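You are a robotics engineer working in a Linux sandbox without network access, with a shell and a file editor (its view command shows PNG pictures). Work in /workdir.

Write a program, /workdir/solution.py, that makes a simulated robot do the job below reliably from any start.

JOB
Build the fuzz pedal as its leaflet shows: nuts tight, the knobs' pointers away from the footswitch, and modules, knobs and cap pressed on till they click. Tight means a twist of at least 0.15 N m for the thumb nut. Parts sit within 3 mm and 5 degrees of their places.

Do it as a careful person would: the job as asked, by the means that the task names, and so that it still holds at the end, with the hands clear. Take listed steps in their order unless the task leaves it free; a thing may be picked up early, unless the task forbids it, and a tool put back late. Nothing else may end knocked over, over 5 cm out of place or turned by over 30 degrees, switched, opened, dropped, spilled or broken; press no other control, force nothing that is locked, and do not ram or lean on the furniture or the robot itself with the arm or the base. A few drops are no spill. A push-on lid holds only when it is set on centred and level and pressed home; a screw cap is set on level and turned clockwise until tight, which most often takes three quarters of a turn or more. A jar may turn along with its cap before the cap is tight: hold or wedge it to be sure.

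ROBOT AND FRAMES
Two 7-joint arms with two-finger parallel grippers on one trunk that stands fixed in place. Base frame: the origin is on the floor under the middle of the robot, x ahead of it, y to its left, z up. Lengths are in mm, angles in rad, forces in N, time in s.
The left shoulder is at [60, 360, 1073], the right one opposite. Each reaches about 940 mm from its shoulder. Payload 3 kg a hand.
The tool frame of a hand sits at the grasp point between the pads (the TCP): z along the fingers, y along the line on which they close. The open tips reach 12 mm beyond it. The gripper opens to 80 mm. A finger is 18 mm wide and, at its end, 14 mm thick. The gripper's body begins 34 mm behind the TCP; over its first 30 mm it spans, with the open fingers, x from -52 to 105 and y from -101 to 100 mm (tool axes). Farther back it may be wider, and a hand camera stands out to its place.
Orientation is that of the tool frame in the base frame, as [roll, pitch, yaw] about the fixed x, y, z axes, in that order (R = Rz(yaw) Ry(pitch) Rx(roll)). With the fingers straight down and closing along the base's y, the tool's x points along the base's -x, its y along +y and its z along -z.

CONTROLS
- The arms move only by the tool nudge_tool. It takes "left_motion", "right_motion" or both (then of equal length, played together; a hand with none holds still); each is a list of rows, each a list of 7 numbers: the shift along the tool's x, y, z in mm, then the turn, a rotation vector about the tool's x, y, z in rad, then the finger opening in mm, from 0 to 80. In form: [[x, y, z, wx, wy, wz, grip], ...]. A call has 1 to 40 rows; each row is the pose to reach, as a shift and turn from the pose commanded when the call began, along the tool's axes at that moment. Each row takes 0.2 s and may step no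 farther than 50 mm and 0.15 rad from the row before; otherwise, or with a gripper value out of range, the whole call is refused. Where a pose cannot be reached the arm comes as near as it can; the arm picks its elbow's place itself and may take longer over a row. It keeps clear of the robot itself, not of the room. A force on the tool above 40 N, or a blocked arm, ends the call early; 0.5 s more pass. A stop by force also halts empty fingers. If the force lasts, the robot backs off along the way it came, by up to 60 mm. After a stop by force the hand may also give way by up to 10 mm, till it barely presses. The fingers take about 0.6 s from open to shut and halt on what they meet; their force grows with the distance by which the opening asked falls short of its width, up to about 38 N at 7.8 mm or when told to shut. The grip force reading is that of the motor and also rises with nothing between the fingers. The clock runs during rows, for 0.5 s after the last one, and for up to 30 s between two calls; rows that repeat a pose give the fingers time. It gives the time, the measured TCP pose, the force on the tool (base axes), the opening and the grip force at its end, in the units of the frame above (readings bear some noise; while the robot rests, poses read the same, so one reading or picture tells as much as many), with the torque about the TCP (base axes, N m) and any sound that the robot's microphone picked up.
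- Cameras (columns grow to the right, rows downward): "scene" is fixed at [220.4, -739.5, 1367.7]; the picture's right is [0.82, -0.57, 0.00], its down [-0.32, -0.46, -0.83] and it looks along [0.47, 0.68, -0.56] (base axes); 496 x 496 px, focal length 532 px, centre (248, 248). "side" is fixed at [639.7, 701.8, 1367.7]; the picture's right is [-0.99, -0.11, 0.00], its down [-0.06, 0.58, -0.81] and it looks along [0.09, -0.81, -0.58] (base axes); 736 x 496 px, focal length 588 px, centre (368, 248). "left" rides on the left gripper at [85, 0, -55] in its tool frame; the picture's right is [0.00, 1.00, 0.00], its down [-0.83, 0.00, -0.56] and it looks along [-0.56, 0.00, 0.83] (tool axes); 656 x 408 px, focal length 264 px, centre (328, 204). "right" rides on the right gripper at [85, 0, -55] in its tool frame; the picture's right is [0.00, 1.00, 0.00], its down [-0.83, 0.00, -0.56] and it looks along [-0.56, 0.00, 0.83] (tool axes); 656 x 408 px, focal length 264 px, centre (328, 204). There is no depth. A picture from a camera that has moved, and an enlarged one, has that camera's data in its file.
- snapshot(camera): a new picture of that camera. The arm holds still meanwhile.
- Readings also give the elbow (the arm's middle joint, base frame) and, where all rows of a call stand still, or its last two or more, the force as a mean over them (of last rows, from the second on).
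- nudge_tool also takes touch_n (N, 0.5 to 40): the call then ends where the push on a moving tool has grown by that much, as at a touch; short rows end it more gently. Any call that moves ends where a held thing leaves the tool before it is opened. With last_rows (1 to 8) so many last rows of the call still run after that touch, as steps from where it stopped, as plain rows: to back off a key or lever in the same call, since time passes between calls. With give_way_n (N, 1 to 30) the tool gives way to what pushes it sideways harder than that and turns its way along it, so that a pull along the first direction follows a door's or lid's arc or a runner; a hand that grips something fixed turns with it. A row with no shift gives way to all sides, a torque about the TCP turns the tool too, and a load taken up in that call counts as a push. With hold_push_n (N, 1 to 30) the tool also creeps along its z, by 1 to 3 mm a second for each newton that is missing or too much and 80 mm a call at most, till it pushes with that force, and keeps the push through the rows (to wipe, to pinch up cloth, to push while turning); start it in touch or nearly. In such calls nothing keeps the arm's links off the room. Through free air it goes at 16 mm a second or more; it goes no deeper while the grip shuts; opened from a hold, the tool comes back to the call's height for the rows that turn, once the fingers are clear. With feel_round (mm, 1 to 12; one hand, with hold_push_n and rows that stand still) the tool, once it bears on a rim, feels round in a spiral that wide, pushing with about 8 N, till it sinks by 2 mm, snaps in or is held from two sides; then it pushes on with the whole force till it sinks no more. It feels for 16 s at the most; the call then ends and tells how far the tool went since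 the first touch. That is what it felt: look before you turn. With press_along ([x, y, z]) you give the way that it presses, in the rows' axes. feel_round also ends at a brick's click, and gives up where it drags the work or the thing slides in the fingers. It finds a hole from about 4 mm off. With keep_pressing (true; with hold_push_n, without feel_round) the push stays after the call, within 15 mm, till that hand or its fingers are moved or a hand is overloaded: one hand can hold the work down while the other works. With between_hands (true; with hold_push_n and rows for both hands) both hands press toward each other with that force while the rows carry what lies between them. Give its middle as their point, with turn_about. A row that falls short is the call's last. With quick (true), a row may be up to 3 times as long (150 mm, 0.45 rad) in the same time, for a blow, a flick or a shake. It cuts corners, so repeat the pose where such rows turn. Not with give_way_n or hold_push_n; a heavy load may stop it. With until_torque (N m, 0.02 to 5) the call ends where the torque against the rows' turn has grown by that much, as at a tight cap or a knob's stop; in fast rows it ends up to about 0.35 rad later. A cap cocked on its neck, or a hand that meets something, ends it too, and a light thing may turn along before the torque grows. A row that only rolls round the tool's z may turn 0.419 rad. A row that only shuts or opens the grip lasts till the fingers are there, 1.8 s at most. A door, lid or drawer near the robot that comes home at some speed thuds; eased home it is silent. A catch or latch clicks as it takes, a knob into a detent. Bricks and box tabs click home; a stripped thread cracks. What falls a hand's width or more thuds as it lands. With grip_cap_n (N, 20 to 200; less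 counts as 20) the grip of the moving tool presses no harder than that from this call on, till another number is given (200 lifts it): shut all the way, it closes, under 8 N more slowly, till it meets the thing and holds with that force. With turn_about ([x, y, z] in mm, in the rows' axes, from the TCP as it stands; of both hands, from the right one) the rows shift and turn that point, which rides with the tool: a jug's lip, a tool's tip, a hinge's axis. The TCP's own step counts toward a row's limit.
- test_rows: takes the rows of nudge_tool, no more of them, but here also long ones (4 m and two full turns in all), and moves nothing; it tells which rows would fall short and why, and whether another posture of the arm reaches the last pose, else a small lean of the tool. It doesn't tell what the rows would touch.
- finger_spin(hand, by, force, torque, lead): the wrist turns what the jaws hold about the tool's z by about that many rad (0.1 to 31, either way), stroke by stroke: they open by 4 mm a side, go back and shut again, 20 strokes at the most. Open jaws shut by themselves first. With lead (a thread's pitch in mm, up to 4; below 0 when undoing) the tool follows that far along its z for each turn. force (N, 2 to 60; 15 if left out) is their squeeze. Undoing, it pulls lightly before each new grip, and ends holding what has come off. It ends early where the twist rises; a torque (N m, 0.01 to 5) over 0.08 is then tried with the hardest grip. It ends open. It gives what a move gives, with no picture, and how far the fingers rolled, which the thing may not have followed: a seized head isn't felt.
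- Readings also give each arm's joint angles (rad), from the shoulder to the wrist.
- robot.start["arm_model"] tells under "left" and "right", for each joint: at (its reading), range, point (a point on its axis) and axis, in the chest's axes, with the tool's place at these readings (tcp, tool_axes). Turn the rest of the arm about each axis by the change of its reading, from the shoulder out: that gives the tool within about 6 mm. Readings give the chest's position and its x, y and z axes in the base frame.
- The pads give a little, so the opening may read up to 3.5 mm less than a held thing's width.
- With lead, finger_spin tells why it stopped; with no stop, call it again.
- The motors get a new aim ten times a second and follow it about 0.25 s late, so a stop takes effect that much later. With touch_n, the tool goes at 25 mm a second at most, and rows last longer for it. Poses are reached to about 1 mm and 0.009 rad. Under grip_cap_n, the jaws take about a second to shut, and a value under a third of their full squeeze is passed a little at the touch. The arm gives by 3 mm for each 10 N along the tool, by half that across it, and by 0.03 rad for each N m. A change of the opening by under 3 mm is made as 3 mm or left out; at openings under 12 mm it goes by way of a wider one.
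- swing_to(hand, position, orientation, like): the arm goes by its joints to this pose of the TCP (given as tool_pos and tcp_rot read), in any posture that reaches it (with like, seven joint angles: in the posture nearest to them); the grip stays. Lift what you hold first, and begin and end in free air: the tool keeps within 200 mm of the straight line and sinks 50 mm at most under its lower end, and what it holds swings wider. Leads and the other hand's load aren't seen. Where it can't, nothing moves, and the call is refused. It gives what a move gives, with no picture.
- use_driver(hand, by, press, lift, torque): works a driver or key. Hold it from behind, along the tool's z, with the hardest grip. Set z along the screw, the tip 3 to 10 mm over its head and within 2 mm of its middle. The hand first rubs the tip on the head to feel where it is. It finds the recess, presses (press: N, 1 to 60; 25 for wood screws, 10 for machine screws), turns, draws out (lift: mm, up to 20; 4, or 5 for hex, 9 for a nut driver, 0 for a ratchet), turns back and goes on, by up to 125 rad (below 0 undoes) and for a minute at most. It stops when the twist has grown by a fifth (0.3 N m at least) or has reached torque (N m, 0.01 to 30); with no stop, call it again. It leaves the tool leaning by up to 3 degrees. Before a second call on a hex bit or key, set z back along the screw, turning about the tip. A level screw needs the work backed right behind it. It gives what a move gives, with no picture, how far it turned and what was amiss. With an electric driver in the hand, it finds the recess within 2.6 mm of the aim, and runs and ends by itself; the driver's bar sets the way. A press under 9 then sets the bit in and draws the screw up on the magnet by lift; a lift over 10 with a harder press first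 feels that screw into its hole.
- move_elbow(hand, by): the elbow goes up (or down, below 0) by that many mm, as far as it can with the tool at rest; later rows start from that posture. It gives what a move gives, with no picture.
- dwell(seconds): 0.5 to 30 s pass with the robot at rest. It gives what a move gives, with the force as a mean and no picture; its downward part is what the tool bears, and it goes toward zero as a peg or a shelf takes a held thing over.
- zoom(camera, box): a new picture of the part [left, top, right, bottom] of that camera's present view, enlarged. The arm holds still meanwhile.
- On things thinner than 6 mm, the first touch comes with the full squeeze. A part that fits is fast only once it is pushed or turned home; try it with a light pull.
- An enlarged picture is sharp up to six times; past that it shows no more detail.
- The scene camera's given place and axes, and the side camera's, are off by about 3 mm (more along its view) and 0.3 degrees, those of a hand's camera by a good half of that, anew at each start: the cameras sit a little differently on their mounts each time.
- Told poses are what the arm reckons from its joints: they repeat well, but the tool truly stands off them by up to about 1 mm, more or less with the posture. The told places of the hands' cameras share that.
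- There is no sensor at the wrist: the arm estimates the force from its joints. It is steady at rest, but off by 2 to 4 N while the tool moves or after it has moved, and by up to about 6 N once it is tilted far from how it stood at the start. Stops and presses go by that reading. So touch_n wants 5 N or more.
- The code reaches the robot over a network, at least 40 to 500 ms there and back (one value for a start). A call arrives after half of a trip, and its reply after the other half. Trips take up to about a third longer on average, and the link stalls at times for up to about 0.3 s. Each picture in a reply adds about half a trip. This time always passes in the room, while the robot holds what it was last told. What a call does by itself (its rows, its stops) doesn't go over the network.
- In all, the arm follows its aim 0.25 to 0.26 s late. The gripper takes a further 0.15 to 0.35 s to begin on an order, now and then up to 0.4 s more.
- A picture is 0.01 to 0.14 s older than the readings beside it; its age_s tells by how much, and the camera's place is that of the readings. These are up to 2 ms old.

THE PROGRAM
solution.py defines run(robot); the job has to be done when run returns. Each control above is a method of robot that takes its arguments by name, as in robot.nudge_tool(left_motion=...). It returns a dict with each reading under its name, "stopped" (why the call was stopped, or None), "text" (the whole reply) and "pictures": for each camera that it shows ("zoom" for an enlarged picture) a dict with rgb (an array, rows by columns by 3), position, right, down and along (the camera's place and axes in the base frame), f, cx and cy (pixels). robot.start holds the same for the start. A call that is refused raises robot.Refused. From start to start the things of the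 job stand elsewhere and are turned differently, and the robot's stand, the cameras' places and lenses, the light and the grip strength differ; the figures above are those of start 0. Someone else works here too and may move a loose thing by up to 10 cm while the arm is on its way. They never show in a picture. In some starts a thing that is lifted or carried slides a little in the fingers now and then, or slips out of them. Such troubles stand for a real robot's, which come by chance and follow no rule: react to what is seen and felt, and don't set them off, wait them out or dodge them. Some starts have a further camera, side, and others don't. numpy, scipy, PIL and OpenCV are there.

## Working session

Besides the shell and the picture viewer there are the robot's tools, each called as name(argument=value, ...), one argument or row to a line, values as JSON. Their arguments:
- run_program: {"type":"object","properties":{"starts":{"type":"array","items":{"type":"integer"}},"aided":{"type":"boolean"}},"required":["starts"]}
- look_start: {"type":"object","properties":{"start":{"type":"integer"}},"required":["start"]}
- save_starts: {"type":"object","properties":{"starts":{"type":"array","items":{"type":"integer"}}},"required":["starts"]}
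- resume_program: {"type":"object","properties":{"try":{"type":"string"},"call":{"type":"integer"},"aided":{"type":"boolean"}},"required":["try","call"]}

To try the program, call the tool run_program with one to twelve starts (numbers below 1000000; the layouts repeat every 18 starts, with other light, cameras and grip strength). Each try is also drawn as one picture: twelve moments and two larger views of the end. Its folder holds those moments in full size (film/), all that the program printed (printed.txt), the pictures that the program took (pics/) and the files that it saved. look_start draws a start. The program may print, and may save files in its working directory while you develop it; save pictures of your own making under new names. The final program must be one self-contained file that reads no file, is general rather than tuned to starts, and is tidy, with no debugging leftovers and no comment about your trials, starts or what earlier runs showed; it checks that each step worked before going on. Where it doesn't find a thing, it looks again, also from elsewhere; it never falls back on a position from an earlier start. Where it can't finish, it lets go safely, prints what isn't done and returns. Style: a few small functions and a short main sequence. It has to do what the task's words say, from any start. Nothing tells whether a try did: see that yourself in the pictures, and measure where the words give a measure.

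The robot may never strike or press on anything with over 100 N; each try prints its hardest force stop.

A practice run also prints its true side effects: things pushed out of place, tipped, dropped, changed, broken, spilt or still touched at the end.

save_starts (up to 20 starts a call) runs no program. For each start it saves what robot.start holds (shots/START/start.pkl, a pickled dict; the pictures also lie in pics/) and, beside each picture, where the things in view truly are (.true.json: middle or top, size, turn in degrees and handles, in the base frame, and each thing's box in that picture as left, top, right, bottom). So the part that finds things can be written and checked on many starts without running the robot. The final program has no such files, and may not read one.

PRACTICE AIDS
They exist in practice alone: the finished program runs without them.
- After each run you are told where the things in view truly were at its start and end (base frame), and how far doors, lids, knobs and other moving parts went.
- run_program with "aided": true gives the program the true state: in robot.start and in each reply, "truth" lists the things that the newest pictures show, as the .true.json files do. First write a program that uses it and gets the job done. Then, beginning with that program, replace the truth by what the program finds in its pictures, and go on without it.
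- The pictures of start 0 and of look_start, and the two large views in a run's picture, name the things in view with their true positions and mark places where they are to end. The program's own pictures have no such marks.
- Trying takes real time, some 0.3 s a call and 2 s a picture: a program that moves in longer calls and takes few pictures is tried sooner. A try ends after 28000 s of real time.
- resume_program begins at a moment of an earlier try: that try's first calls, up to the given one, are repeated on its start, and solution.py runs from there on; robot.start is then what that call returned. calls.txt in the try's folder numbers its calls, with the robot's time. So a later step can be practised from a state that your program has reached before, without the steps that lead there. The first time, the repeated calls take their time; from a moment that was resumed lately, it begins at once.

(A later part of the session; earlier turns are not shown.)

```bash
cd /workdir; cat src/c_view.py src/d_arm.py
```

```text
# ---------------------------------------------------------------- pictures

class View:
    """A picture with its camera's pose and whatever stands in front of it."""

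    def __init__(self, rgb, f, centre, pose, grey, screens=()):
        self.rgb, self.f, self.centre, self.pose, self.grey = rgb, f, np.array(centre), pose, grey
        self.eye, self.size, self.screens = pose[:3, 3], np.array(rgb.shape[1::-1]), list(screens)
        red, green, blue = cv2.split(np.log(rgb.astype(np.float32) + 20))
        tones = cv2.merge([(red + green + blue) * 0.2, red - green, (red + green) / 2 - blue])
        self.tones = cv2.GaussianBlur(tones, (0, 0), 0.8)

    def project(self, points):
        local = (points - self.eye) @ self.pose[:3, :3]
        return self.centre + self.f * local[..., :2] / np.maximum(local[..., 2:], 1.0)

    def scale(self, point):
        """Pixels per millimetre at a point."""
        return self.f / max((point - self.eye) @ self.pose[:3, 2], 1.0)

    def ground(self, pixels, height):
        """Where the rays through pixels meet the level plane at a height."""
        slope = (np.asarray(pixels, float) - self.centre) / self.f
        rays = slope @ self.pose[:3, :2].T + self.pose[:3, 2]
        return self.eye + rays * (height - self.eye[2]) / np.minimum(rays[..., 2:], -1e-3)

    def window(self, point, half, grain):
        """The square that reaches half around a point, at one pixel for each grain millimetres."""
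        factor, side = 1 / (grain * self.scale(point)), 2 * int(half / grain) + 1
        shift = side // 2 - factor * self.project(point)
        smooth = cv2.GaussianBlur(self.rgb, (0, 0), max(0.4 / factor, 0.3))
        rgb = cv2.warpAffine(smooth, np.c_[factor * np.eye(2), shift], (side, side), borderMode=cv2.BORDER_REPLICATE)
        return View(rgb, self.f * factor, self.centre * factor + shift, self.pose, self.grey, self.screens)

    def shows(self, points, margin=3):
        pixels = self.project(points)
        seen = ((pixels > margin) & (pixels < self.size - 1 - margin)).all(axis=1)
        for shape, pose in self.screens:
            seen[seen] = ~shape.hides(pose, points[seen], self.eye)
        return seen

    def colours(self, grain):
        """Masks of the kit's colours, judged against the grey of the mat."""
        smooth = cv2.GaussianBlur(self.rgb.astype(np.float32), (0, 0), 1.0)
        red, green, blue = cv2.split(np.log((smooth + 8) / (self.grey + 8)))
        redness, yellowness, light = red - green, green - blue, (red + green + blue) / 3
        coarse = cv2.resize(light, None, fx=grain / 6, fy=grain / 6, interpolation=cv2.INTER_AREA)
        light = light - cv2.resize(ndimage.median_filter(coarse, 9), light.shape[::-1])
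        neutral = (np.abs(redness) < 0.23) & (np.abs(yellowness + 0.08) < 0.25)
        return {"orange": (redness > 0.48) & (redness < 0.92) & (yellowness < 0.8), "red": redness > 0.8,
                "yellow": (yellowness > 0.7) & (redness > 0) & (redness < 0.55),
                "green": (redness < -0.14) & (yellowness > 0.15), "blue": (yellowness < -0.14) & (redness < 0.2),
                "pale": neutral & (light > 0.2), "dark": neutral & (light < -0.1),
                "grey": np.hypot(redness, yellowness) < 0.12}

    def contours(self, shape, pose, gap=0.0):
        """Visible edge points of a shape, their pixels, the normals there and their sharpness."""
        points, along, sharp = shape.contours(pose, self.eye, gap)
        seen = self.shows(points)
        pixels = self.project(points[seen])
        tangent = unit(self.project(points[seen] + 0.1 * along[seen]) - pixels)
        return points[seen], pixels, tangent[:, ::-1] * (1, -1), sharp[seen]

    def edge_offsets(self, pixels, normals, reach):
        """For each pixel, how far along its normal the likeliest edge lies, and its contrast."""
        steps = np.arange(-np.ceil(reach) - 2, np.ceil(reach) + 2.1, 0.5)
        profile = 0
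        for aside in (-1.5, 0.0, 1.5):
            middle = pixels + aside * normals[:, ::-1] * (1, -1)
            grid = (middle[:, None] + steps[:, None] * normals[:, None]).astype(np.float32)
            profile += cv2.remap(self.tones, grid, None, cv2.INTER_LINEAR, borderMode=cv2.BORDER_REPLICATE) / 3
        slope = np.linalg.norm(profile[:, 4:] - profile[:, :-4], axis=2)
        before, at, after, steps = slope[:, :-2], slope[:, 1:-1], slope[:, 2:], steps[3:-3]
        merit = np.sqrt(at) * (at >= before) * (at > after) * np.exp(-(steps / reach) ** 2)
        rows, best = np.arange(len(pixels)), merit.argmax(axis=1)
        before, at, after = before[rows, best], at[rows, best], after[rows, best]
        fraction = np.clip((after - before) / (4 * at - 2 * before - 2 * after + 1e-9), -1, 1)
        return steps[best] + 0.5 * fraction, at * (merit[rows, best] > 0)


def fit(shape, pose, views, spread, reach=2.5, axes=np.eye(3)):
    """Moves a shape till its edges lie on those in the views; gives its pose and how well it matches.

    spread tells how far the given pose may be off, in mm along and in rad about the axes."""
    centre, stiffness = apply(pose, shape.middle), 1 / np.square(spread)
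    change, fitted = np.zeros(6), pose
    for reach in np.geomspace(reach, 0.4, 8):
        normal, pull, matches = np.diag(stiffness), -stiffness * change, []
        for view in views:
            scale = view.scale(centre)
            points, pixels, normals, sharp = view.contours(shape, fitted, 2 / scale)
            if len(points) < 8:
                continue
            offsets, contrast = view.edge_offsets(pixels, normals, max(1.5, reach * scale))
            grain, strength = max(0.15, 0.35 / scale), np.clip(contrast / 0.1, 0, 1) ** 2
            weight = strength * np.where(sharp, 1, 0.1) / (1 + (offsets / max(0.6, 0.4 * reach * scale)) ** 2) ** 2
            weight *= 60 / max(len(points), 120) / grain ** 2
            lean = ((pixels - view.centre) * normals).sum(axis=1) / view.f
            across = np.c_[normals, -lean] @ view.pose[:3, :3].T
            rates = np.hstack([across @ axes, np.cross(points - centre, across) @ axes])
            normal = normal + rates.T @ (rates * weight[:, None])
            pull = pull + rates.T @ (weight * offsets / scale)
            matches.append(strength[sharp & (np.abs(offsets) < 2 * grain * scale)].sum() / max(sharp.sum(), 20))
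        change = change + np.linalg.solve(normal, pull)
        fitted = frame(centre + axes @ change[:3], axes @ change[3:]) @ shifted(pose, -centre)
    return fitted, min(matches, default=0)


def best_fit(shape, guesses, *details):
    return max((fit(shape, guess, *details) for guess in guesses), key=lambda result: result[1])


class Search:
    """Slides poses of a shape over a view, by span at most, and rates them by edges and colours."""

    def __init__(self, shape, view, middle, span):
        self.shape, self.grain = shape, max(0.7, shape.radius / 45)
        self.view = view.window(middle, 1.15 * shape.radius + span + 4 * self.grain, self.grain)
        self.slide = int(span / self.grain)
        slopes = [cv2.Sobel(self.view.tones, cv2.CV_32F, *way, ksize=3) / 4 for way in ((1, 0), (0, 1))]
        maps = self.view.colours(self.grain)
        for way, angle in enumerate(np.arange(8) * np.pi / 8):
            slope = np.linalg.norm(slopes[0] * np.cos(angle) + slopes[1] * np.sin(angle), axis=2)
            maps[way] = slope / (slope + 0.1)
        self.maps = {name: np.pad(values.astype(np.float32), self.slide) for name, values in maps.items()}

    def mean(self, names, pixels):
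        side, spots = 2 * self.slide + 1, np.clip(pixels.round().astype(int), 0, self.view.size - 1)
        return sum(self.maps[name][v:v + side, u:u + side] for name, (u, v) in zip(names, spots)) / max(len(names), 8)

    def rate(self, pose):
        """The best rating of a pose, and the pose slid to where it earns that."""
        view, centre = self.view, apply(pose, self.shape.middle)
        _, pixels, normals, _ = view.contours(self.shape, pose, 2.5 * self.grain)
        ways = np.round(np.arctan2(normals[:, 1], normals[:, 0]) * 8 / np.pi).astype(int) % 8
        colours, patches = zip(*self.shape.patches)
        rating = self.mean(ways, pixels) + 0.6 * self.mean(colours, view.project(apply(pose, patches)))
        shift = np.array(np.unravel_index(rating.argmax(), rating.shape))[::-1] - self.slide
        return rating.max(), shifted(pose, view.ground(view.project(centre) + shift, centre[2]) - centre)

    def best(self, poses):
        return max(map(self.rate, poses), key=lambda entry: entry[0])

    def leaders(self, poses):
        """The few best rated poses that differ in their turn."""
        rated, kept = sorted(map(self.rate, poses), key=lambda entry: -entry[0]), []
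        for rating, pose in rated:
            if rating > rated[0][0] - 0.1 and all(angle_between(pose, other) > 0.6 for _, other in kept):
                kept.append((rating, pose))
        return kept[:3]

    def climb(self, rating, pose):
        """Tilts, turns and raises a pose for as long as its rating grows."""
        for step in np.array([3, 3, 1.5, 1.5, 1.5, 1.5, 1]) * self.grain:
            centre = apply(pose, self.shape.middle)
            turns = [frame(centre, axis * step / self.shape.radius * 1.5) @ shifted(pose, -centre)
                     for axis in np.vstack([np.eye(3), -np.eye(3)])]
            raised = [shifted(pose, way * step * unit(self.view.eye - centre)) for way in (-2, 2)]
            rating, pose = self.best([pose] + turns + (raised if self.shape.radius > 20 else []))
        return rating, pose


# ---------------------------------------------------------------- the hands

TIP, PLAY = 12.0, 6.0
PITCH, TIGHT = 0.8, 0.3
PUSHES = (24, 30, 36, 40)
EASY_POSTURE = [0, 0.2, 0, 2.1, 0, 0.9]
DOWN = frame(turn=(0, np.pi, 0))
MOUNT = frame((85, 0, -55), (0, -np.radians(34.25), 0)) @ level((0, 0, 0), np.pi / 2)
# Edges of the two fingers that the hand's camera sees, in the tool frame with the jaws shut.
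FINGER_CORNERS = np.array([
    [(9, -13.9, 9.17), (9, -8.86, 9.55), (9, -8.95, -6.07), (9, -14.05, -6.07),
     (9, -15.43, -6.2), (10, -21.48, -16.81), (9, -7.27, -6.46), (-9, -7.27, -6.5)],
    [(9, 14.22, 9.33), (9, 9.09, 9.59), (9, 9.23, -6.18), (9, 14.31, -6.19),
     (9, 15.65, -6.01), (10, 21.51, -16.39), (9, 7.39, -6.57), (-9, 7.37, -6.57)]])
FINGER_EDGES = [(0, 1), (1, 2), (3, 0), (4, 5), (6, 7)]


def finger_solids():
    rings = [[(-x, 0, z), (x, 0, z), (x, y, z), (-x, y, z)]
             for x, y, z in ((11, 26, -34), (10, 21.5, -17), (9.2, 14.5, -5), (9.2, 14.2, TIP))]
    return [Solid(low, high, None) for low, high in zip(rings, rings[1:])]


FINGER = Shape(finger_solids())
PALM = Shape([box((-32, 32), (-101, 101), (-64, -34), None), box((-52, -32), (-25, 25), (-70, -46), None),
              box((60, 105), (-15, 15), (-80, -36), None), rod(0, 0, 48, (-160, -64), None, sides=8)])


def finger_poses(gap):
    return [spin @ frame((0, gap / 2, 0)) for spin in spins(2)]


def finger_points(gap):
    return np.vstack([apply(pose, FINGER.filling) for pose in finger_poses(gap)])


class FingerEdges:
    """The fingers' sharp edges at an opening, in the form that fit takes."""
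    middle = np.zeros(3)

    def __init__(self, gap):
        corners = FINGER_CORNERS + np.array([[(0, -gap / 2, 0)], [(0, gap / 2, 0)]])
        start, end = (corners[:, ends].reshape(-1, 3) for ends in np.transpose(FINGER_EDGES))
        shares = np.linspace(0.2, 0.8, 12)
        self.points = np.vstack([start + share * (end - start) for share in shares])
        self.along = np.vstack([unit(end - start)] * len(shares))

    def contours(self, pose, eye, gap):
        return apply(pose, self.points), self.along @ pose[:3, :3].T, np.ones(len(self.points), bool)


def hand_pose(place, yaw=0.0, tilt=(0, 0, 0)):
    """Fingers down, turned by yaw and then tilted by a rotation vector."""
    return frame(place, tilt) @ level((0, 0, 0), yaw) @ DOWN


def tilt_of(hand):
    axis = np.cross(-UP, hand[:3, 2])
    return unit(axis) * np.arctan2(np.linalg.norm(axis), -hand[2, 2])


def wrapped(angle):
    return (angle + np.pi) % (2 * np.pi) - np.pi


class Arm:
    """One arm with its gripper and camera. Its poses are reckoned from the camera's told place."""

    def __init__(self, robot, name):
        self.robot, self.name, self.side = robot, name, 1 if name == "left" else -1
        self.shoulder = np.array(robot.start["arm_model"][name]["point"][0]) + robot.start["chest position"]
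        self.mount, self.grey, self.opening = MOUNT, np.full(3, 60.0), 80.0
        self.offset, self.twist, self.slack = np.zeros(3), np.zeros(3), frame()
        self.held, self.hold, self.clicked = None, None, False
        self.roll_range = robot.start["arm_model"][name]["range"][-1]
        self.focus = robot.start["pictures"][name]["f"]
        self.read(robot.start)

    def read(self, reply):
        turn = Rotation.from_euler("xyz", reply[self.name + "_tcp_rot"]).as_rotvec()
        self.told = frame(reply[self.name + "_tool_pos"], turn)
        self.gap, joints = reply[self.name + "_finger_gap"], reply[self.name + "_joint angles"]
        self.roll, self.elbow_drift = joints[-1], abs(joints[2])
        self.stopped = reply.get("stopped")
        self.clicked |= bool(re.search("heard.*(snap|click)", reply.get("text", "")))
        self.reckon()

    def reckon(self):
        self.pose = shifted(turned(self.told, self.twist), self.offset)
        if self.held:
            self.held.pose = self.pose @ self.hold

    def picture(self, box=None):
        """The whole view of the hand's camera, or a box of it enlarged."""
        if box is None:
            picture = self.robot.snapshot(camera=self.name)["pictures"][self.name]
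        else:
            picture = self.robot.zoom(camera=self.name, box=[int(edge) for edge in box])["pictures"]["zoom"]
        axes = np.transpose([picture[name] for name in ("right", "down", "along")])
        pose = frame(picture["position"], Rotation.from_matrix(axes).as_rotvec()) @ inverse(MOUNT)
        self.offset, self.twist = pose[:3, 3] - self.told[:3, 3], turn_of(pose @ inverse(self.told))
        self.reckon()
        fingers = [(FINGER, self.pose @ pose) for pose in finger_poses(self.gap)]
        return View(picture["rgb"], picture["f"], (picture["cx"] - 0.5, picture["cy"] - 0.5),
                    self.pose @ self.mount, self.grey, fingers)

    def close_up(self, points, margin):
        """An enlarged picture that holds the points with a margin."""
        local = apply(inverse(self.pose @ self.mount), points)
        pixels = self.focus * local[:, :2] / np.maximum(local[:, 2:], 30)
        low, high, whole = pixels.min(axis=0), pixels.max(axis=0), np.array([328, 204])
        half = whole * np.clip((((high - low) / 2 + margin * self.focus / local[:, 2].mean()) / whole).max(), 0.17, 1)
        middle = np.clip((low + high) / 2 + whole, half, 2 * whole - half)
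        return self.picture([*(middle - half), *(middle + half)])

    def calibrate(self):
        """Finds how the camera really sits, from where it sees the open fingers."""
        view = self.picture((128, 159, 528, 408))
        view.screens = []
        guesses = [self.pose @ frame(offset) for offset in product((0, -2, 2, -4, 4), repeat=3)]
        seen, _ = best_fit(FingerEdges(self.gap), guesses, [view], [2] * 3 + [0.001] * 3, 2.5)
        self.mount = inverse(seen) @ view.pose

    def see_held(self):
        """Measures how the held part sits in the fingers."""
        view = self.close_up(apply(self.held.pose, self.held.shape.corners), 6)
        pose = refind(self.held, view, [1, 0.08, 0.3, 0.01, 0.02, 0.02], self.pose[:3, [0, 2, 1]])
        self.hold = inverse(self.pose) @ pose
        self.reckon()

    def heading(self, place):
        return np.arctan2(*(place - self.shoulder)[1::-1])

    def wrist_turn(self, hand):
        """How far the last joint stands from the middle of its range."""
        yaw = yaw_of(frame(turn=-tilt_of(hand)) @ hand @ DOWN)
        return wrapped(yaw - self.heading(hand[:3, 3]) + 0.85 * self.side)

    def effort(self, hand):
        """How awkward a pose of the hand is; infinite where it is out of reach."""
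        place, fingers, tilt = hand[:3, 3], hand[:3, 2], np.linalg.norm(tilt_of(hand))
        back = self.shoulder - place
        stretch = np.linalg.norm(back + 207 * fingers - 88 * unit(back - fingers * (back @ fingers)))
        aside, turn = abs(wrapped(np.arctan2(fingers[1], fingers[0]) - self.heading(place))), abs(self.wrist_turn(hand))
        if stretch > 711 or turn > 2.5 or (tilt > 0.65 and aside < 1.0):
            return np.inf
        return tilt + max(0, stretch - 685) / 100 + 0.1 * max(0, turn - 1.5)

    def path(self, start, goal, step=45.0):
        """Evenly spaced poses from start to goal that keep the last joint within its range."""
        ends = [np.r_[hand[:3, 3], self.wrist_turn(hand) + self.heading(hand[:3, 3]) - 0.85 * self.side, tilt_of(hand)]
                for hand in (start, goal)]
        change = ends[1] - ends[0]
        count = int(max(np.linalg.norm(change[:3]) / step, (abs(change[3]) + np.linalg.norm(change[4:])) / 0.135)) + 1
        return [hand_pose(way[:3], way[3], way[4:]) for way in np.linspace(*ends, count + 1)[1:]]

    def nudge(self, rows, **options):
        self.read(self.robot.nudge_tool(**{self.name + "_motion": np.array(rows, float).tolist()}, **options))

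    def play(self, poses, **options):
        """Runs through poses. Rows count from the commanded pose, which is off the hand's by some slack."""
        steps = [inverse(self.pose @ self.slack) @ pose for pose in poses]
        self.nudge([(*step[:3, 3], *turn_of(step), self.opening) for step in steps], **options)
        miss = inverse(self.pose) @ poses[-1]
        followed = not self.stopped and np.linalg.norm(miss[:3, 3]) < 2 and np.linalg.norm(turn_of(miss)) < 0.015
        self.slack = frame(0.7 * miss[:3, 3], 0.7 * turn_of(miss)) if followed else frame()

    def move(self, goal, step=45.0, **options):
        """Moves in a line; gives False where the arm was stopped on the way."""
        for _ in range(12):
            poses = self.path(self.pose, goal, step)
            most = 20 if step > 10 else 38
            self.play(poses + [goal] * 2 if len(poses) <= most else poses[:most], **options)
            if self.stopped or len(poses) <= most:
                break
        return not self.stopped

    def go(self, goal, step=45.0, **options):
        """Moves through free air."""
        arrived = self.move(goal, step, **options) and np.linalg.norm(self.pose[:3, 3] - goal[:3, 3]) < 12
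        required(arrived, f"the {self.name} hand did not get where it was to go")

    def rise(self, height):
        if self.pose[2, 3] < height - 1:
            self.go(shifted(self.pose, (height - self.pose[2, 3]) * UP), 15 if self.held else 30)

    def withdraw(self, goal):
        """Goes to a pose high over the table, and into an easy posture there if the elbow has drifted aside."""
        self.rise(goal[2, 3] - 100)
        self.move(goal)
        if self.elbow_drift > 0.7 or np.linalg.norm((self.pose - goal)[:3, 3]) > 12:
            angles = Rotation.from_matrix(goal[:3, :3]).as_euler("xyz").tolist()
            self.read(self.robot.swing_to(hand=self.name, position=goal[:3, 3].tolist(), orientation=angles,
                                          like=EASY_POSTURE + [self.roll]))
            self.slack = frame()

    def park(self):
        self.withdraw(hand_pose((540, 430 * self.side, 1000), -1.2 * self.side))

    def grip(self, opening):
        self.opening = float(opening)
        self.play([self.pose] * 2)

    def release(self, by=8.0, rise=25):
        self.held = None
        self.grip(min(80, self.gap + by))
        self.move(shifted(self.pose, rise * UP), 8)

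    def feel(self):
        """Feels round with the held part, which bears on a rim, till it sinks in."""
        self.nudge([(0, 0, 0, 0, 0, 0, self.opening)] * 2, hold_push_n=8, feel_round=2.5)
        self.slack = frame()

    def press(self, forces):
        """Pushes straight down with one force after the other till the held part clicks; gives whether it has."""
        way = [shifted(self.pose, -depth * UP) for depth in range(1, 41)]
        for force in forces:
            if not self.clicked:
                self.play(way, touch_n=force)
        return self.clicked

    def screw(self, angle, step):
        """Turns the held nut clockwise, then takes a new hold of it; gives whether it resisted.

        The hand bears down while it turns, so that the light case does not turn along."""
        angle = max(0, min(angle, self.roll_range[1] - 0.15 - self.roll))
        ahead = np.linspace(0, angle, int(angle / step) + 2)
        flats = min(9, (self.roll + angle - self.roll_range[0] - 0.25) // (np.pi / 6))
        back, sunk = angle - np.linspace(0, max(flats, 0) * np.pi / 6, 13), PITCH * angle / (2 * np.pi)
        rows = [(0, 0, 0), *((5, turn, 0) for turn in ahead), (sunk, angle, 0), (sunk, angle, 0)]
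        rows += [(sunk, turn, 33) for turn in back]
        self.nudge([(0, 0, depth, 0, 0, turn, opening) for depth, turn, opening in rows], until_torque=TIGHT)
        self.slack = frame()
        return "torque" in (self.stopped or "")
```

```bash
cd /workdir; cat src/e_find.py src/f_plan.py
```

```text
# ---------------------------------------------------------------- finding things

TABLE = 745.0
PEDAL_SPREAD = [2, 2, 0.12, 0.0007, 0.0007, 0.02]


def mat_grey(view):
    """The colour of the mat, which is the least red of the large things in the middle of the table."""
    points = np.array([(x, y, TABLE) for x in range(590, 920, 10) for y in range(-250, 250, 10)])
    columns, rows = view.project(points[view.shows(points)]).astype(int).T
    colours = cv2.blur(view.rgb, (5, 5))[rows, columns].astype(float)
    warmth = colours[:, 0] / (colours[:, 2] + 1)
    return colours[np.abs(warmth - np.percentile(warmth, 35)) < 0.15].mean(axis=0)


def find_mat(views):
    cells = np.stack(np.meshgrid(np.arange(500, 1000, 2), np.arange(-640, 640, 2), TABLE), axis=-1)[:, :, 0]
    votes = sum(cv2.remap(view.colours(0.6)["grey"] - np.float32(0.25), view.project(cells).astype(np.float32),
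                          None, cv2.INTER_NEAREST) for view in views)
    sums = cv2.blur(votes, (173, 368), borderType=cv2.BORDER_CONSTANT)
    guess = level(cells[np.unravel_index(sums.argmax(), sums.shape)])
    pose, _ = fit(SHAPES["mat"], guess, views, [20, 20, 10, 0.002, 0.002, 0.03], reach=8)
    return Part("mat", level(pose[:3, 3], yaw_of(pose)))


def colour_spots(kind, view, known, height, count, atop):
    """The places in a view where a part's colour is densest.

    The known parts are left out or, to find what lies atop them, only their solids that could pass for it."""
    shape, grain = SHAPES[kind], (view.eye[2] - height) / view.f
    mask, size = view.colours(grain)[MAIN_COLOUR[kind]].astype(np.float32), int(shape.radius / grain)
    for part in known:
        for solid in part.shape.bodies:
            if not atop or solid.colour in (None, MAIN_COLOUR[kind]):
                outline = cv2.convexHull(view.project(apply(part.pose, solid.corners)).astype(np.int32))
                cv2.fillConvexPoly(mask, outline, 0)
                cv2.polylines(mask, [outline], True, 0, int((2 if atop else 6) / grain))
    density, spots = cv2.blur(cv2.blur(mask, (size, size)), (size, size)), []
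    while len(spots) < count and density.max() > 0.12:
        pixel = np.array(np.unravel_index(density.argmax(), density.shape))[::-1]
        cv2.circle(density, pixel, int(1.3 * size), 0, -1)
        place = view.ground(pixel, height + shape.middle[2])
        if 540 < place[0] < 980 and abs(place[1]) < 570 and view.shows(place[None])[0]:
            spots.append(place)
    return spots


def locate(kind, view, middle, span, relief):
    """Looks for a part that rests on the relief within span of a point; gives a rating, the match and its pose."""
    shape = SHAPES[kind]
    ground = np.median(relief.under(middle + shape.filling - shape.middle))
    place = view.ground(view.project(middle), ground + shape.middle[2]) - shape.middle[2] * UP
    search, options = Search(shape, view, place + shape.middle[2] * UP, span), []
    for flat in search.leaders(resting(shape, rest, place) for rest in RESTS[kind]):
        for uneven in {False, is_uneven(shape, flat[1], relief)}:
            rating, pose = search.climb(*flat) if uneven else flat
            pose, match = fit(shape, pose, [view], spread_on(uneven), max(2.0, shape.radius / 20))
            options.append((rating + match - uneven * 3 / shape.radius, match, pose))
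    return max(options, key=lambda option: option[0])


def track(part, view, span):
    """The pose of a part that has slid by span at most and has hardly turned."""
    search = Search(part.shape, view, part.middle, span)
    return search.best(turned(part.pose, yaw * UP) for yaw in np.linspace(-span, span, 1 + span // 6 * 2) / 200)[1]


def refind(part, view, spread, axes=np.eye(3)):
    """The exact pose of a part that may have slid a little along the first two axes or turned about the third."""
    pose, match = fit(part.shape, part.pose, [view], spread, 1.5, axes)
    for radius, count in ((2, 4), (4, 8), (7, 12)):
        guesses = [shifted(part.pose, radius * axes @ spin[:3, 0]) for spin in spins(count)]
        guesses += [turned(part.pose, way * radius / part.shape.radius * axes[:, 2]) for way in (-1, 1)]
        other, rival = best_fit(part.shape, guesses, [view], spread, 1.2 + radius / 4, axes)
        if rival > match + 0.02 * radius:
            pose, match = other, rival
        if match > 0.6:
            break
    required(match > 0.35, f"the {part.kind} is not seen where it should be")
    return pose


def is_uneven(shape, pose, relief):
    points = apply(pose, shape.filling)
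    return np.ptp(relief.under(points, 3)) > 1


def spread_on(uneven):
    return [4, 4, 4, 0.1, 0.1, 0.2] if uneven else [4, 4, 1, 0.007, 0.007, 0.2]


def find_parts(kind, count, views, mat, known, misses=()):
    """The likeliest parts of a kind in the views, other than the known ones, each with its rating.

    Places where a closer look has missed such a part count for less."""
    shape, relief, options, found = SHAPES[kind], Relief(mat, known), [], []
    for atop, view in product({False, any(part.mounted for part in known)}, views):
        for spot in colour_spots(kind, view, known, mat.pose[2, 3], count + (1 if shape.radius > 20 else 4), atop):
            if spot[1] * np.sign(view.eye[1]) > -120 and (not atop or relief.under(spot, 12) > mat.pose[2, 3] + 1):
                rating, _, pose = locate(kind, view, spot, max(10, 0.45 * shape.radius), relief)
                missed = sum(miss.kind == kind and np.linalg.norm((miss.pose - pose)[:3, 3]) < 20 for miss in misses)
                options.append((rating - 0.3 * missed - 0.2 * atop, pose))
    for rating, pose in sorted(options, key=lambda option: 0.2 * lean_of(option[1]) - option[0]):
        part = Part(kind, pose)
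        if all(np.linalg.norm(part.middle - other.middle) > 1.3 * shape.radius for _, other in found):
            found.append((rating, part))
    return found


# ---------------------------------------------------------------- planning

Grasp = namedtuple("Grasp", "pose width cost direct")
Plan = namedtuple("Plan", "cost arm grasp goal final", defaults=[False])


def grips(point, angles, width, bites, most=-1, cost=0.0):
    """Ways to close on a point of a part, at angles to its x axis or (None) along its z axis.

    The fingertips pass the point by one of the bites; most is the tilt for which the pedal leaves room."""
    hands = [frame(point, (np.pi / 2, 0, 0)) if angle is None else hand_pose(point, np.radians(angle - 90))
             for angle in angles]
    return [(hand @ half, width, bites, most, cost + 0.1 * (most < 0)) for hand in hands for half in spins(2)]


ALL_ROUND = range(0, 180, 15)
MODULE_GRIPS = [grip for angle, width, most in ((90, 16, 0), (0, 12.1, -1), (None, 19, -1))
                for grip in grips((0, 0, 9.5), [angle], width, (1.5, 0, -1.5), most)]
GRIPS = {"case": grips((-58.4, 0, 33), [0], 3.2, (6,), 0.3) + grips((-58.4, -32, 33), [0], 3.2, (6,), 0.3, 0.4),
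         "battery": grips((-1, 0, 13), [90], 26.4, (2,), 0) + grips((0, 0, 13), [0], 48, (5,)),
         "board": grips((*SWITCH, 15), [90], 18, (2,), 0.15) + grips((*SWITCH, 32), ALL_ROUND[::2], 12, (5,))
         + [grip for shaft in SHAFTS for grip in grips((*shaft, 29), ALL_ROUND[::2], 7.7, (7,))],
         "red": MODULE_GRIPS, "yellow": MODULE_GRIPS,
         "lid": grips((2, 0, 14), [0], 10, (7, 4), 0.3) + grips((2, 0, 14), [90], 40, (7, 4), 0.3, 0.1),
         "nut": grips((0, 0, 8.5), ALL_ROUND[::2], 24.2, (2.5, 1), 0),
         "knob": grips((0, 0, 8.25), ALL_ROUND, 18.8, (4, 0.5, -2), 0) + grips((0, 0, 8.25), [None], 16.5, (3, 0)),
         "cap": grips((0, 0, 6.6), ALL_ROUND, 24.1, (3, -0.5), 0)}
TILTS = (0, 0.15, -0.15, 0.3, -0.3, 0.42, -0.42, 0.55, -0.55)
STEEPEST = 0.85
# The lean from which a part rights itself when let go.
SAFE_LEAN = {"red": 0.31, "yellow": 0.31, "knob": 0.45}


def grasps(part, direct):
    """Poses of the hand on a part, in the part's frame."""
    for square, width, bites, most, cost in GRIPS[part.kind]:
        quarter = min(np.arange(4) * np.pi / 2, key=lambda turn: (part.pose @ square @ frame(turn=(0, turn, 0)))[2, 2])
        for tilt, (rank, bite) in product(TILTS, enumerate(bites)):
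            fits = abs(tilt) <= most
            if fits or not direct:
                pose = square @ frame(turn=(0, quarter + tilt, 0)) @ frame((0, 0, bite - TIP))
                if not PALM.nears(apply(inverse(pose), part.shape.corners), 3):
                    yield Grasp(pose, width, cost + 0.15 * rank + 0.5 * abs(tilt), fits)


def has_room(hand, gap, relief):
    return (relief.clearance(apply(hand, finger_points(gap)), 2) > 0.9
            and relief.clearance(apply(hand, PALM.filling), 6) > 3)


def picks(bench, part, relief, direct=False):
    """The ways to take a part up from where it lies."""
    pose = relief.settle(part)
    for grasp, arm in product(grasps(part, direct), bench.arms):
        hand = pose @ grasp.pose
        effort = arm.effort(hand)
        if effort < 1.2 and has_room(hand, grasp.width + PLAY, relief):
            change = 0.1 * min(angle_between(arm.pose, hand), 1) if arm is bench.active else 0.15
            tight = not has_room(hand, grasp.width + 16, relief)
            yield Plan(effort + grasp.cost + change + 0.3 * tight, arm, grasp, None)


def plan_direct(bench, part, seat):
    """The best way to bring a part to a pose with a single grasp, if there is one."""
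    found, relief = [], bench.relief(part)
    for plan, twin in product(picks(bench, part, relief, True), part.twins):
        hand = seat @ twin @ plan.grasp.pose
        effort = plan.arm.effort(hand)
        if effort < 0.8 and relief.clearance(apply(hand, PALM.filling), 6) > 2:
            swing = abs(plan.arm.wrist_turn(hand) - plan.arm.wrist_turn(part.pose @ plan.grasp.pose))
            found.append(plan._replace(cost=plan.cost + effort + 0.03 * swing, goal=seat @ twin, final=True))
    return min(found, key=lambda plan: plan.cost, default=None)


def stand_ups(bench, part, relief):
    """The picks after which a part can be stood upright, each with the part's upright turn as its goal."""
    for plan, twin in product(picks(bench, part, relief), part.ends):
        grasp = twin @ plan.grasp.pose
        lean = np.linalg.norm(tilt_of(grasp)) - STEEPEST
        if lean < SAFE_LEAN.get(part.kind, 0) and (lean < -0.2 or grasp[2, 0] > 0):
            yield plan._replace(cost=plan.cost + 3 * max(0, lean), goal=twin)


def is_ready(bench, part, relief):
    """Whether a part can be taken just as it has to be held over the pedal."""
    return any(plan.cost < 0.6 and (twin @ plan.grasp.pose)[2, 2] < -0.9
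               for plan in picks(bench, part, relief, True) for twin in part.ends)


def can_stand_up(bench, part, relief):
    return any(stand_ups(bench, part, relief))


def free_spots(bench, part, arm, relief):
    """Places on the bare mat with room for a part and the fingers round it, the handiest first."""
    grid = np.stack(np.meshgrid(np.arange(-150, 151, 15), np.arange(-345, 346, 15), 0), axis=-1).reshape(-1, 3)
    spots = apply(bench.mat.pose, grid)
    spots = spots[relief.under(spots, int(min(part.shape.radius + 16, 40))) < spots[:, 2] + 1]
    stretch = np.linalg.norm((spots - arm.shoulder)[:, :2], axis=1)
    return spots[np.argsort(np.linalg.norm(spots - part.middle, axis=1) + 3 * (stretch - 700).clip(0))]


def let_down(shape, pose, grasp):
    """A part as near to a resting pose as the hand can put it."""
    tilt, ground = tilt_of(pose @ grasp), apply(pose, shape.corners)[:, 2].min()
    leaning = turned(pose, unit(tilt) * min(0, STEEPEST - np.linalg.norm(tilt)))
    return resting(shape, leaning, np.r_[apply(pose, shape.middle)[:2], ground])


def landings(bench, part, plan, relief, count):
    """The plan with its goal on each of the handiest free spots, in every turn that the hand can reach."""
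    arm, grasp = plan.arm, plan.grasp.pose
    turn = arm.wrist_turn(part.pose @ grasp)
    for spot in free_spots(bench, part, arm, relief)[:count]:
        goals = [resting(part.shape, spin @ plan.goal, spot) for spin in spins(12)]
        for goal in sorted(goals, key=lambda goal: abs(arm.wrist_turn(goal @ grasp) - turn)):
            hand = let_down(part.shape, goal, grasp) @ grasp
            if (arm.effort(hand) < 1.2 and np.abs(relief.under(apply(goal, part.shape.filling), 6) - spot[2]).max() < 1
                    and has_room(hand, plan.grasp.width + PLAY, relief)):
                yield plan._replace(goal=goal)


def find_room(bench, part, plans, suits):
    """One of the plans with a free spot for its goal, where the part then lies so that it suits."""
    relief = bench.relief(part, also=bench.reserved)
    for (count, stride), plan in product(((25, 1), (200, 11)), sorted(plans, key=lambda plan: plan.cost)[:6]):
        for landing in islice(landings(bench, part, plan, relief, count), 0, 30 * stride, stride):
            if suits(bench, part.at(landing.goal), relief):
                return landing
    return None


def plan_aside(bench, part):
    """The best way to put a part on a free spot: ready to be mounted or, failing that, ready to be stood up."""
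    relief = bench.relief(part)
    shifts = (plan._replace(goal=squared(part.pose)) for plan in picks(bench, part, relief))
    return find_room(bench, part, stand_ups(bench, part, relief), is_ready) or find_room(bench, part, shifts, can_stand_up)


def plan_toppling(bench, part, plan):
    """The way to lay a held, upside-down part on its side, from where it can be stood on its other end."""
    return find_room(bench, part, [plan._replace(goal=inverse(plan.grasp.pose @ LYING))], can_stand_up)


def finished_pedal(pose):
    parts = [Part(kind, pose @ level(place)) for kind, seat in SEATS.items() for place in seat.places]
    return [Part("case", pose), *parts]


def route_to(case, goal):
    """Copies of the case along its way to a goal."""
    turn = turn_of(inverse(case.pose) @ goal)
    return [Part("case", shifted(case.pose @ frame(turn=share * turn), share * (goal - case.pose)[:3, 3]))
            for share in np.linspace(0.1, 1, 7)]


def in_the_way(bench, route):
    swept = Relief(bench.mat, route)
    return [part for part in bench.loose()
            if swept.under(apply(part.pose, part.shape.filling), 8).max() > bench.mat.pose[2, 3] + 20]


def plan_route(bench, goals):
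    """The way of the case to that one of the goals for which there is the least to clear."""
    routes = [route_to(bench.first("case"), goal) for goal in goals]
    return min(routes, key=lambda route: sum(part.shape.radius + 20 for part in in_the_way(bench, route)))


def to_clear(bench, route):
    """The parts in the way of the case, and those that the pedal would hem in at its end."""
    pedal, parts = finished_pedal(route[-1].pose), in_the_way(bench, route)
    for part in bench.loose():
        if part not in parts and np.linalg.norm(part.middle - pedal[0].middle) < 200:
            relief = Relief(bench.mat, pedal + [other for other in bench.loose() if other is not part])
            if not any(plan.cost < 1.1 for plan in stand_ups(bench, part, relief)):
                parts.append(part)
    return parts
```

```bash
cd /workdir; cat src/g_bench.py src/h_job.py
```

```text
# ---------------------------------------------------------------- moving things

class Bench:
    """The two arms and what is known of the things on the table."""

    def __init__(self, robot):
        self.arms, self.refused = [Arm(robot, "left"), Arm(robot, "right")], robot.Refused
        self.mat, self.parts, self.reserved, self.active = None, [], [], None
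        self.known, self.misses, self.way_back, self.home, self.unchecked = False, [], None, None, None

    def first(self, kind):
        return required(next((part for part in self.parts if part.kind == kind), None), f"no {kind} is in sight")

    def loose(self):
        return [part for part in self.parts if not part.mounted]

    def pedal(self):
        return [part for part in self.parts if part.mounted]

    def outside(self):
        """The member by which the pedal is best seen."""
        return next((part for part in self.pedal() if part.kind == "lid"), self.first("case"))

    def relief(self, without=None, also=()):
        return Relief(self.mat, [part for part in [*self.parts, *also] if part is not without])

    def update(self, part, pose):
        """Notes a new pose of a part; the members of the pedal go together."""
        change = pose @ inverse(part.pose)
        for member in self.parts:
            if member is part or member.mounted and part.mounted:
                member.pose = change @ member.pose

    def note_shut(self):
        """From now on the lid stands for the whole outside of the pedal."""
        self.first("lid").shape = SHAPES["shut case"]
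        for member in self.pedal():
            member.covered = member.kind != "lid"

    def close_up(self, arm, part, margin, points=None):
        """A picture round a part or some points, with all other parts as things that may hide it."""
        view = arm.close_up(apply(part.pose, part.shape.corners) if points is None else points, margin)
        view.screens += [(other.shape, other.pose) for other in self.parts if other is not part and not other.covered]
        return view

    def overview(self, arm):
        """A sharp picture of the hand's half of the table from straight above."""
        arm.rise(900)
        arm.opening = 80.0
        arm.withdraw(hand_pose((640, 240 * arm.side, 1060), np.pi, (0, -0.6, 0)))
        if self.mat is None:
            arm.calibrate()
        whole = arm.picture()
        boxes = [(left, top, left + 246, top + 153) for top in (27, 180) for left in (82, 328)]
        tiles = [arm.picture(box) for box in boxes]
        evened = [tile.rgb * (whole.rgb[top:bottom, left:right].mean(axis=(0, 1)) / tile.rgb.mean(axis=(0, 1)))
                  for tile, (left, top, right, bottom) in zip(tiles, boxes)]
        rgb = np.vstack([np.hstack(evened[:2]), np.hstack(evened[2:])]).clip(0, 255).astype(np.uint8)
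        view = View(rgb, tiles[0].f, tiles[0].centre, whole.pose, arm.grey, whole.screens)
        arm.grey = view.grey = mat_grey(view)
        return view

    def survey(self):
        """Finds the pedal and all loose parts anew."""
        views = [self.overview(arm) for arm in sorted(self.arms, key=lambda arm: arm is not self.active)]
        self.active, self.mat = None, self.mat or find_mat(views)
        self.parts = self.pedal()
        if self.parts:
            pedal = self.outside()
            view = min(views, key=lambda view: abs(view.eye[1] - pedal.middle[1]))
            pose = track(pedal.at(track(pedal, view, 110)), view, 12)
            self.update(pedal, fit(pedal.shape, pose, [view], PEDAL_SPREAD, 4)[0])
        for kind in dict.fromkeys(KIT):
            missing = KIT.count(kind) - sum(part.kind == kind for part in self.parts)
            if missing:
                found = find_parts(kind, missing, views, self.mat, self.parts, self.misses)
                self.parts += [part for _, part in found[:missing]]
        self.first("case").mounted = self.known = True

    def engage(self, arm):
        """Makes room for one arm by drawing the other back."""
        if arm is not self.active:
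            next(other for other in self.arms if other is not arm).park()
            self.active = arm

    def travel(self, arm, goal):
        """Goes up, across and down to a pose, no higher than the things on the way call for."""
        self.engage(arm)
        points = [PALM.filling, finger_points(max(arm.opening, arm.gap))]
        points = np.vstack(points + ([apply(arm.hold, arm.held.shape.filling)] if arm.held else []))
        relief = self.relief(arm.held)
        needed = max(pose[2, 3] + 8 - relief.clearance(apply(pose, points), 8)
                     for pose in [arm.pose] + arm.path(arm.pose, goal, 10))
        arm.rise(needed)
        arm.go(shifted(goal, max(0, needed - goal[2, 3]) * UP))

    def see_pedal(self, arm, member=None, points=None):
        """Measures where the pedal stands, from the whole of it or from one member of it round some points."""
        seen = member or self.outside()
        view = self.close_up(arm, seen, 20, points)
        if points is None:
            self.update(seen, best_fit(seen.shape, [seen.pose, track(seen, view, 30)], [view], PEDAL_SPREAD)[0])
        self.update(seen, refind(seen, view, PEDAL_SPREAD))
        return view

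    def look(self, arm, part):
        """Finds a part near where it was, from the hand's present place; gives the picture."""
        if part.mounted:
            return self.see_pedal(arm)
        view = self.close_up(arm, part, 12)
        rating, match, pose = locate(part.kind, view, part.middle, 12, self.relief(part))
        if rating < 1.0 or match < 0.45:
            self.misses.append(part)
            raise Trouble(f"the {part.kind} is not where it was")
        twins = [pose @ twin for twin in TWINS.get(part.kind, [UPRIGHT])]
        part.pose = min(twins, key=lambda twin: angle_between(twin, part.pose))
        return view

    def approach(self, part, planner):
        """Brings a hand over a part and plans anew with what it sees there."""
        plan = required(planner(), f"no way to take the {part.kind}")
        if plan.arm.elbow_drift > 0.9:
            plan.arm.park()
        for _ in range(4):
            arm = plan.arm
            arm.opening = plan.grasp.width + PLAY
            self.travel(arm, shifted(part.pose @ plan.grasp.pose, 65 * UP))
            view = self.look(arm, part)
            plan = required(planner(), f"no way to take the {part.kind}")
            if plan.arm is arm and angle_between(arm.pose, part.pose @ plan.grasp.pose) < 0.5:
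                return plan, view
        raise Trouble(f"no steady way to take the {part.kind}")

    def take(self, part, planner):
        """Grips a part; gives the plan that goes with the grip."""
        plan, high = self.approach(part, planner)
        arm, grasp = plan.arm, plan.grasp
        arm.opening = grasp.width + PLAY
        self.travel(arm, shifted(part.pose @ grasp.pose, 45 * UP))
        arm.go(shifted(part.pose @ grasp.pose, 20 * UP), 8, touch_n=10)
        spread = PEDAL_SPREAD if part.mounted else spread_on(is_uneven(part.shape, part.pose, self.relief(part)))
        pose, match = fit(part.shape, part.pose, [high, self.close_up(arm, part, 6)], spread, 1.5)
        required(match > 0.3, f"the {part.kind} is not where it was")
        self.update(part, pose)
        arm.go(shifted(part.pose @ grasp.pose, 12 * UP), 4, touch_n=8)
        arm.go(part.pose @ grasp.pose, 3, touch_n=8)
        arm.grip(0)
        arm.clicked = False
        required(-4 < arm.gap - grasp.width < 2, f"the fingers missed the {part.kind}")
        if not part.mounted:
            arm.held, arm.hold, self.way_back = part, inverse(arm.pose) @ part.pose, plan._replace(goal=part.pose)
        return plan

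    def put_down(self, plan):
        """Sets the held part down where the plan has its goal."""
        arm, part = plan.arm, plan.arm.held
        hand = let_down(part.shape, plan.goal, inverse(arm.hold)) @ inverse(arm.hold)
        self.travel(arm, shifted(hand, 12 * UP))
        arm.go(shifted(hand, 10 * UP))
        if arm.move(shifted(hand, 3 * UP), 3, touch_n=9):
            arm.move(shifted(hand, -3 * UP), 1, touch_n=7)
        arm.release()
        part.pose = plan.goal

    def move_aside(self, part):
        """Puts a part on a free spot, if there is a way; gives whether there was."""
        if not plan_aside(self, part):
            return False
        self.put_down(self.take(part, lambda: plan_aside(self, part)))
        return True

    def let_go(self):
        """Puts back what is still held and opens the fingers."""
        self.known, arm = False, self.active
        with suppress(Trouble, self.refused):
            if arm and arm.held:
                arm.grip(0)
                if arm.gap > 3 and not arm.held.mounted:
                    self.put_down(self.way_back)
        with suppress(Trouble, self.refused):
            if arm and not arm.opening:
                arm.release()


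# ---------------------------------------------------------------- the job

def slide_pedal(bench, goal):
    """Slides the pedal over the mat till its case has the given pose."""
    case, member = bench.first("case"), bench.outside()
    goal = goal @ inverse(case.pose) @ member.pose
    plan = bench.take(member, lambda: plan_direct(bench, member, goal))
    bench.home = case.pose if bench.home is None else bench.home
    plan.arm.go(shifted(goal, (member.pose - goal)[2, 3] * UP) @ plan.grasp.pose, 6, touch_n=25)
    bench.update(member, goal)
    plan.arm.release(rise=55)
    bench.see_pedal(plan.arm)


def shift_pedal(bench, goals):
    """Clears a way and slides the pedal to one of the goals."""
    route = plan_route(bench, goals)
    bench.reserved = route + finished_pedal(route[-1].pose)
    for part in to_clear(bench, route):
        bench.move_aside(part)
    slide_pedal(bench, route[-1].pose)
    bench.reserved = finished_pedal(bench.first("case").pose)


def draw_pedal_near(bench):
    """Brings the pedal to where both hands reach all of it from above, unless it stands there."""
    place = bench.first("case").pose[:3, 3]
    goals = [level((x, y, place[2])) for x in (690, 675) for y in (0, 12, -12, 24, -24)]
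    if min(np.linalg.norm(goal[:3, 3] - place) for goal in goals) > 20:
        shift_pedal(bench, goals)


def set_free(bench, part):
    """Moves away what hems a part in: the nearest loose thing that can be taken, or else the pedal."""
    case = bench.first("case")
    if any(picks(bench, part, Relief(bench.mat, bench.pedal()))):
        others = sorted(bench.loose(), key=lambda other: np.linalg.norm(other.middle - part.middle))
        bench.reserved = finished_pedal(case.pose) + [Part("case", level(part.middle))]
        required(any(bench.move_aside(other) for other in others[1:4]), f"no way to take the {part.kind}")
        bench.reserved.pop()
    else:
        away = 60 * unit((case.middle - part.middle) * (1, 1, 0))
        beside = bench.relief(part).under(part.middle) < case.pose[2, 3] + 4
        required(beside and any(picks(bench, part, Relief(bench.mat, []))), f"no way to take the {part.kind}")
        shift_pedal(bench, [shifted(case.pose, apply(frame(turn=turn * UP), away)) for turn in (0, 0.5, -0.5)])


def fetch(bench, kind, place):
    """Takes up a part for a place in the pedal, after standing it up or moving it into the open if need be."""
    def direct(part):
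        return plan_direct(bench, part, bench.first("case").pose @ level(place))

    parts = required([part for part in bench.loose() if part.kind == kind], f"no {kind} is in sight")
    part = min(parts, key=lambda part: getattr(direct(part), "cost", np.inf))
    for _ in range(6):
        draw_pedal_near(bench)
        if not (direct(part) or plan_aside(bench, part)):
            set_free(bench, part)
            continue
        plan = bench.take(part, lambda: direct(part) or plan_aside(bench, part))
        if plan.final:
            return part, plan
        bench.put_down(plan)
    raise Trouble(f"the {kind} cannot be taken as it has to be held")


def insert(bench, arm, seat):
    """Lowers the held part into a seat, which is its pose in the pedal, till it bears there."""
    part, case = arm.held, bench.first("case")
    owner, _, entry, bears, _ = SEATS[part.kind]

    def hand(height):
        return shifted(case.pose @ seat @ inverse(arm.hold), height * UP)

    def is_in():
        return arm.pose[2, 3] < hand(bears + 2.5)[2, 3]

    high = max(entry + 14, 50 - apply(seat, part.shape.corners)[:, 2].min())
    arm.see_held()
    for _ in range(4):
        bench.travel(arm, hand(high))
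        arm.see_held()
        bench.see_pedal(arm)
        arm.go(hand(high), 8)
        arm.go(hand(entry + 9), 4, touch_n=8)
        arm.see_held()
        bench.see_pedal(arm, bench.first(owner), apply(case.pose @ seat, 1.2 * part.shape.corners))
        if arm.move(hand(entry + 2), 2, touch_n=8):
            arm.move(hand(-3), 0.7, touch_n=6)
        if not is_in():
            arm.feel()
        if is_in():
            return
    raise Trouble(f"the {part.kind} does not go into its place")


def turn_over(bench, part, plan):
    """Lays down a module that proved to be upside down, noting which end belongs up."""
    part.twins = [twin for twin in MODULE_TWINS if twin[2, 2] * part.pose[2, 2] < 0]
    plan.arm.rise(plan.arm.pose[2, 3] + 12)
    plan.arm.see_held()
    bench.put_down(required(plan_toppling(bench, part, plan), f"no room to turn the {part.kind} over"))


def tighten(bench, arm):
    """Runs the held nut down its stud till it lies on the lid and resists a slow twist too."""
    arm.held.mounted = True
    for _ in range(18):
        if arm.screw(min(4.8, arm.roll_range[1] - 0.8 - arm.roll), 0.4) and arm.screw(0.7, 0.05):
            with suppress(Trouble):
                arm.see_held()
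            if arm.held.pose[2, 3] < bench.first("lid").pose[2, 3] + 5:
                return
    raise Stuck("a nut does not get tight")


def put_in(bench, kind, place):
    """Puts a part in its place in the pedal and makes it fast; gives the part and how it was held."""
    fixing = SEATS[kind].fixing
    for _ in range(3):
        part, plan = fetch(bench, kind, place)
        arm, seat = plan.arm, inverse(bench.first("case").pose) @ plan.goal
        insert(bench, arm, seat)
        if fixing == "thread":
            tighten(bench, arm)
        if fixing != "snap" or arm.press(PUSHES[:2] if len(part.ends) > 1 else PUSHES):
            arm.release(4, rise=45)
            part.pose, part.mounted = bench.first("case").pose @ seat, True
            return part, plan
        required(kind in SOCKETS, f"the {kind} does not click")
        turn_over(bench, part, plan)
    raise Trouble(f"the {kind} does not click")


def seen_in_place(bench, part, plan):
    """The pose in which a mounted part is seen from above."""
    bench.travel(plan.arm, shifted(part.pose @ plan.grasp.pose, 45 * UP))
    bench.see_pedal(plan.arm, None if part.kind == "knob" else bench.first("case"))
    return refind(part, bench.close_up(plan.arm, part, 8), [2, 2, 2, 0.03, 0.03, 0.08])


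def aim(bench, knob, plan):
    """Twists a knob on its shaft till it is seen to point away from the footswitch."""
    for _ in range(4):
        seen = seen_in_place(bench, knob, plan)
        twist = yaw_of(knob.pose @ inverse(seen))
        if abs(twist) < 0.03:
            return
        plan.arm.go(turned(knob.pose @ plan.grasp.pose, -twist * UP), 4, touch_n=8)
        plan.arm.grip(0)
        plan.arm.go(turned(plan.arm.pose, twist * UP))
        plan.arm.release(4, rise=45)
    required(abs(twist) < 0.07, "a knob does not point the right way")


def check_seat(bench, part, plan):
    """Makes sure that a part that is only laid in sits in its place."""
    seen = part.at(seen_in_place(bench, part, plan))
    if np.linalg.norm(seen.middle - part.middle) > 2.8 or angle_between(seen.pose, part.pose) > 0.06:
        part.mounted, bench.unchecked = False, None
        raise Trouble(f"the {part.kind} does not sit in its place")


def mount(bench, kind, place):
    """Mounts a part and looks it over; after trouble in the looking, only that is done again."""
    bench.unchecked = bench.unchecked or put_in(bench, kind, place)
    if kind == "knob":
        aim(bench, *bench.unchecked)
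    elif not SEATS[kind].fixing:
        check_seat(bench, *bench.unchecked)
    if kind == "lid":
        bench.note_shut()
    bench.unchecked = None


def attempt(bench, step, *details):
    """Does a step. After trouble it lets go, looks over the whole table again and starts the step anew."""
    for left in reversed(range(6)):
        try:
            if not bench.known:
                bench.survey()
            return step(bench, *details)
        except (Trouble, bench.refused) as trouble:
            if not left:
                raise Stuck(trouble) from trouble
            bench.let_go()


def run(robot):
    bench = Bench(robot)
    to_mount = [(kind, place) for kind, seat in SEATS.items() for place in seat.places]
    try:
        attempt(bench, draw_pedal_near)
        while to_mount:
            attempt(bench, mount, *to_mount[0])
            to_mount.pop(0)
        attempt(bench, slide_pedal, bench.home)
    except Stuck as reason:
        bench.let_go()
        print(f"Stopped: {reason}. Not done:", ", ".join(kind for kind, _ in to_mount) or "putting the pedal back")
    for arm in bench.arms:
        with suppress(Trouble, bench.refused):
            arm.park()
```

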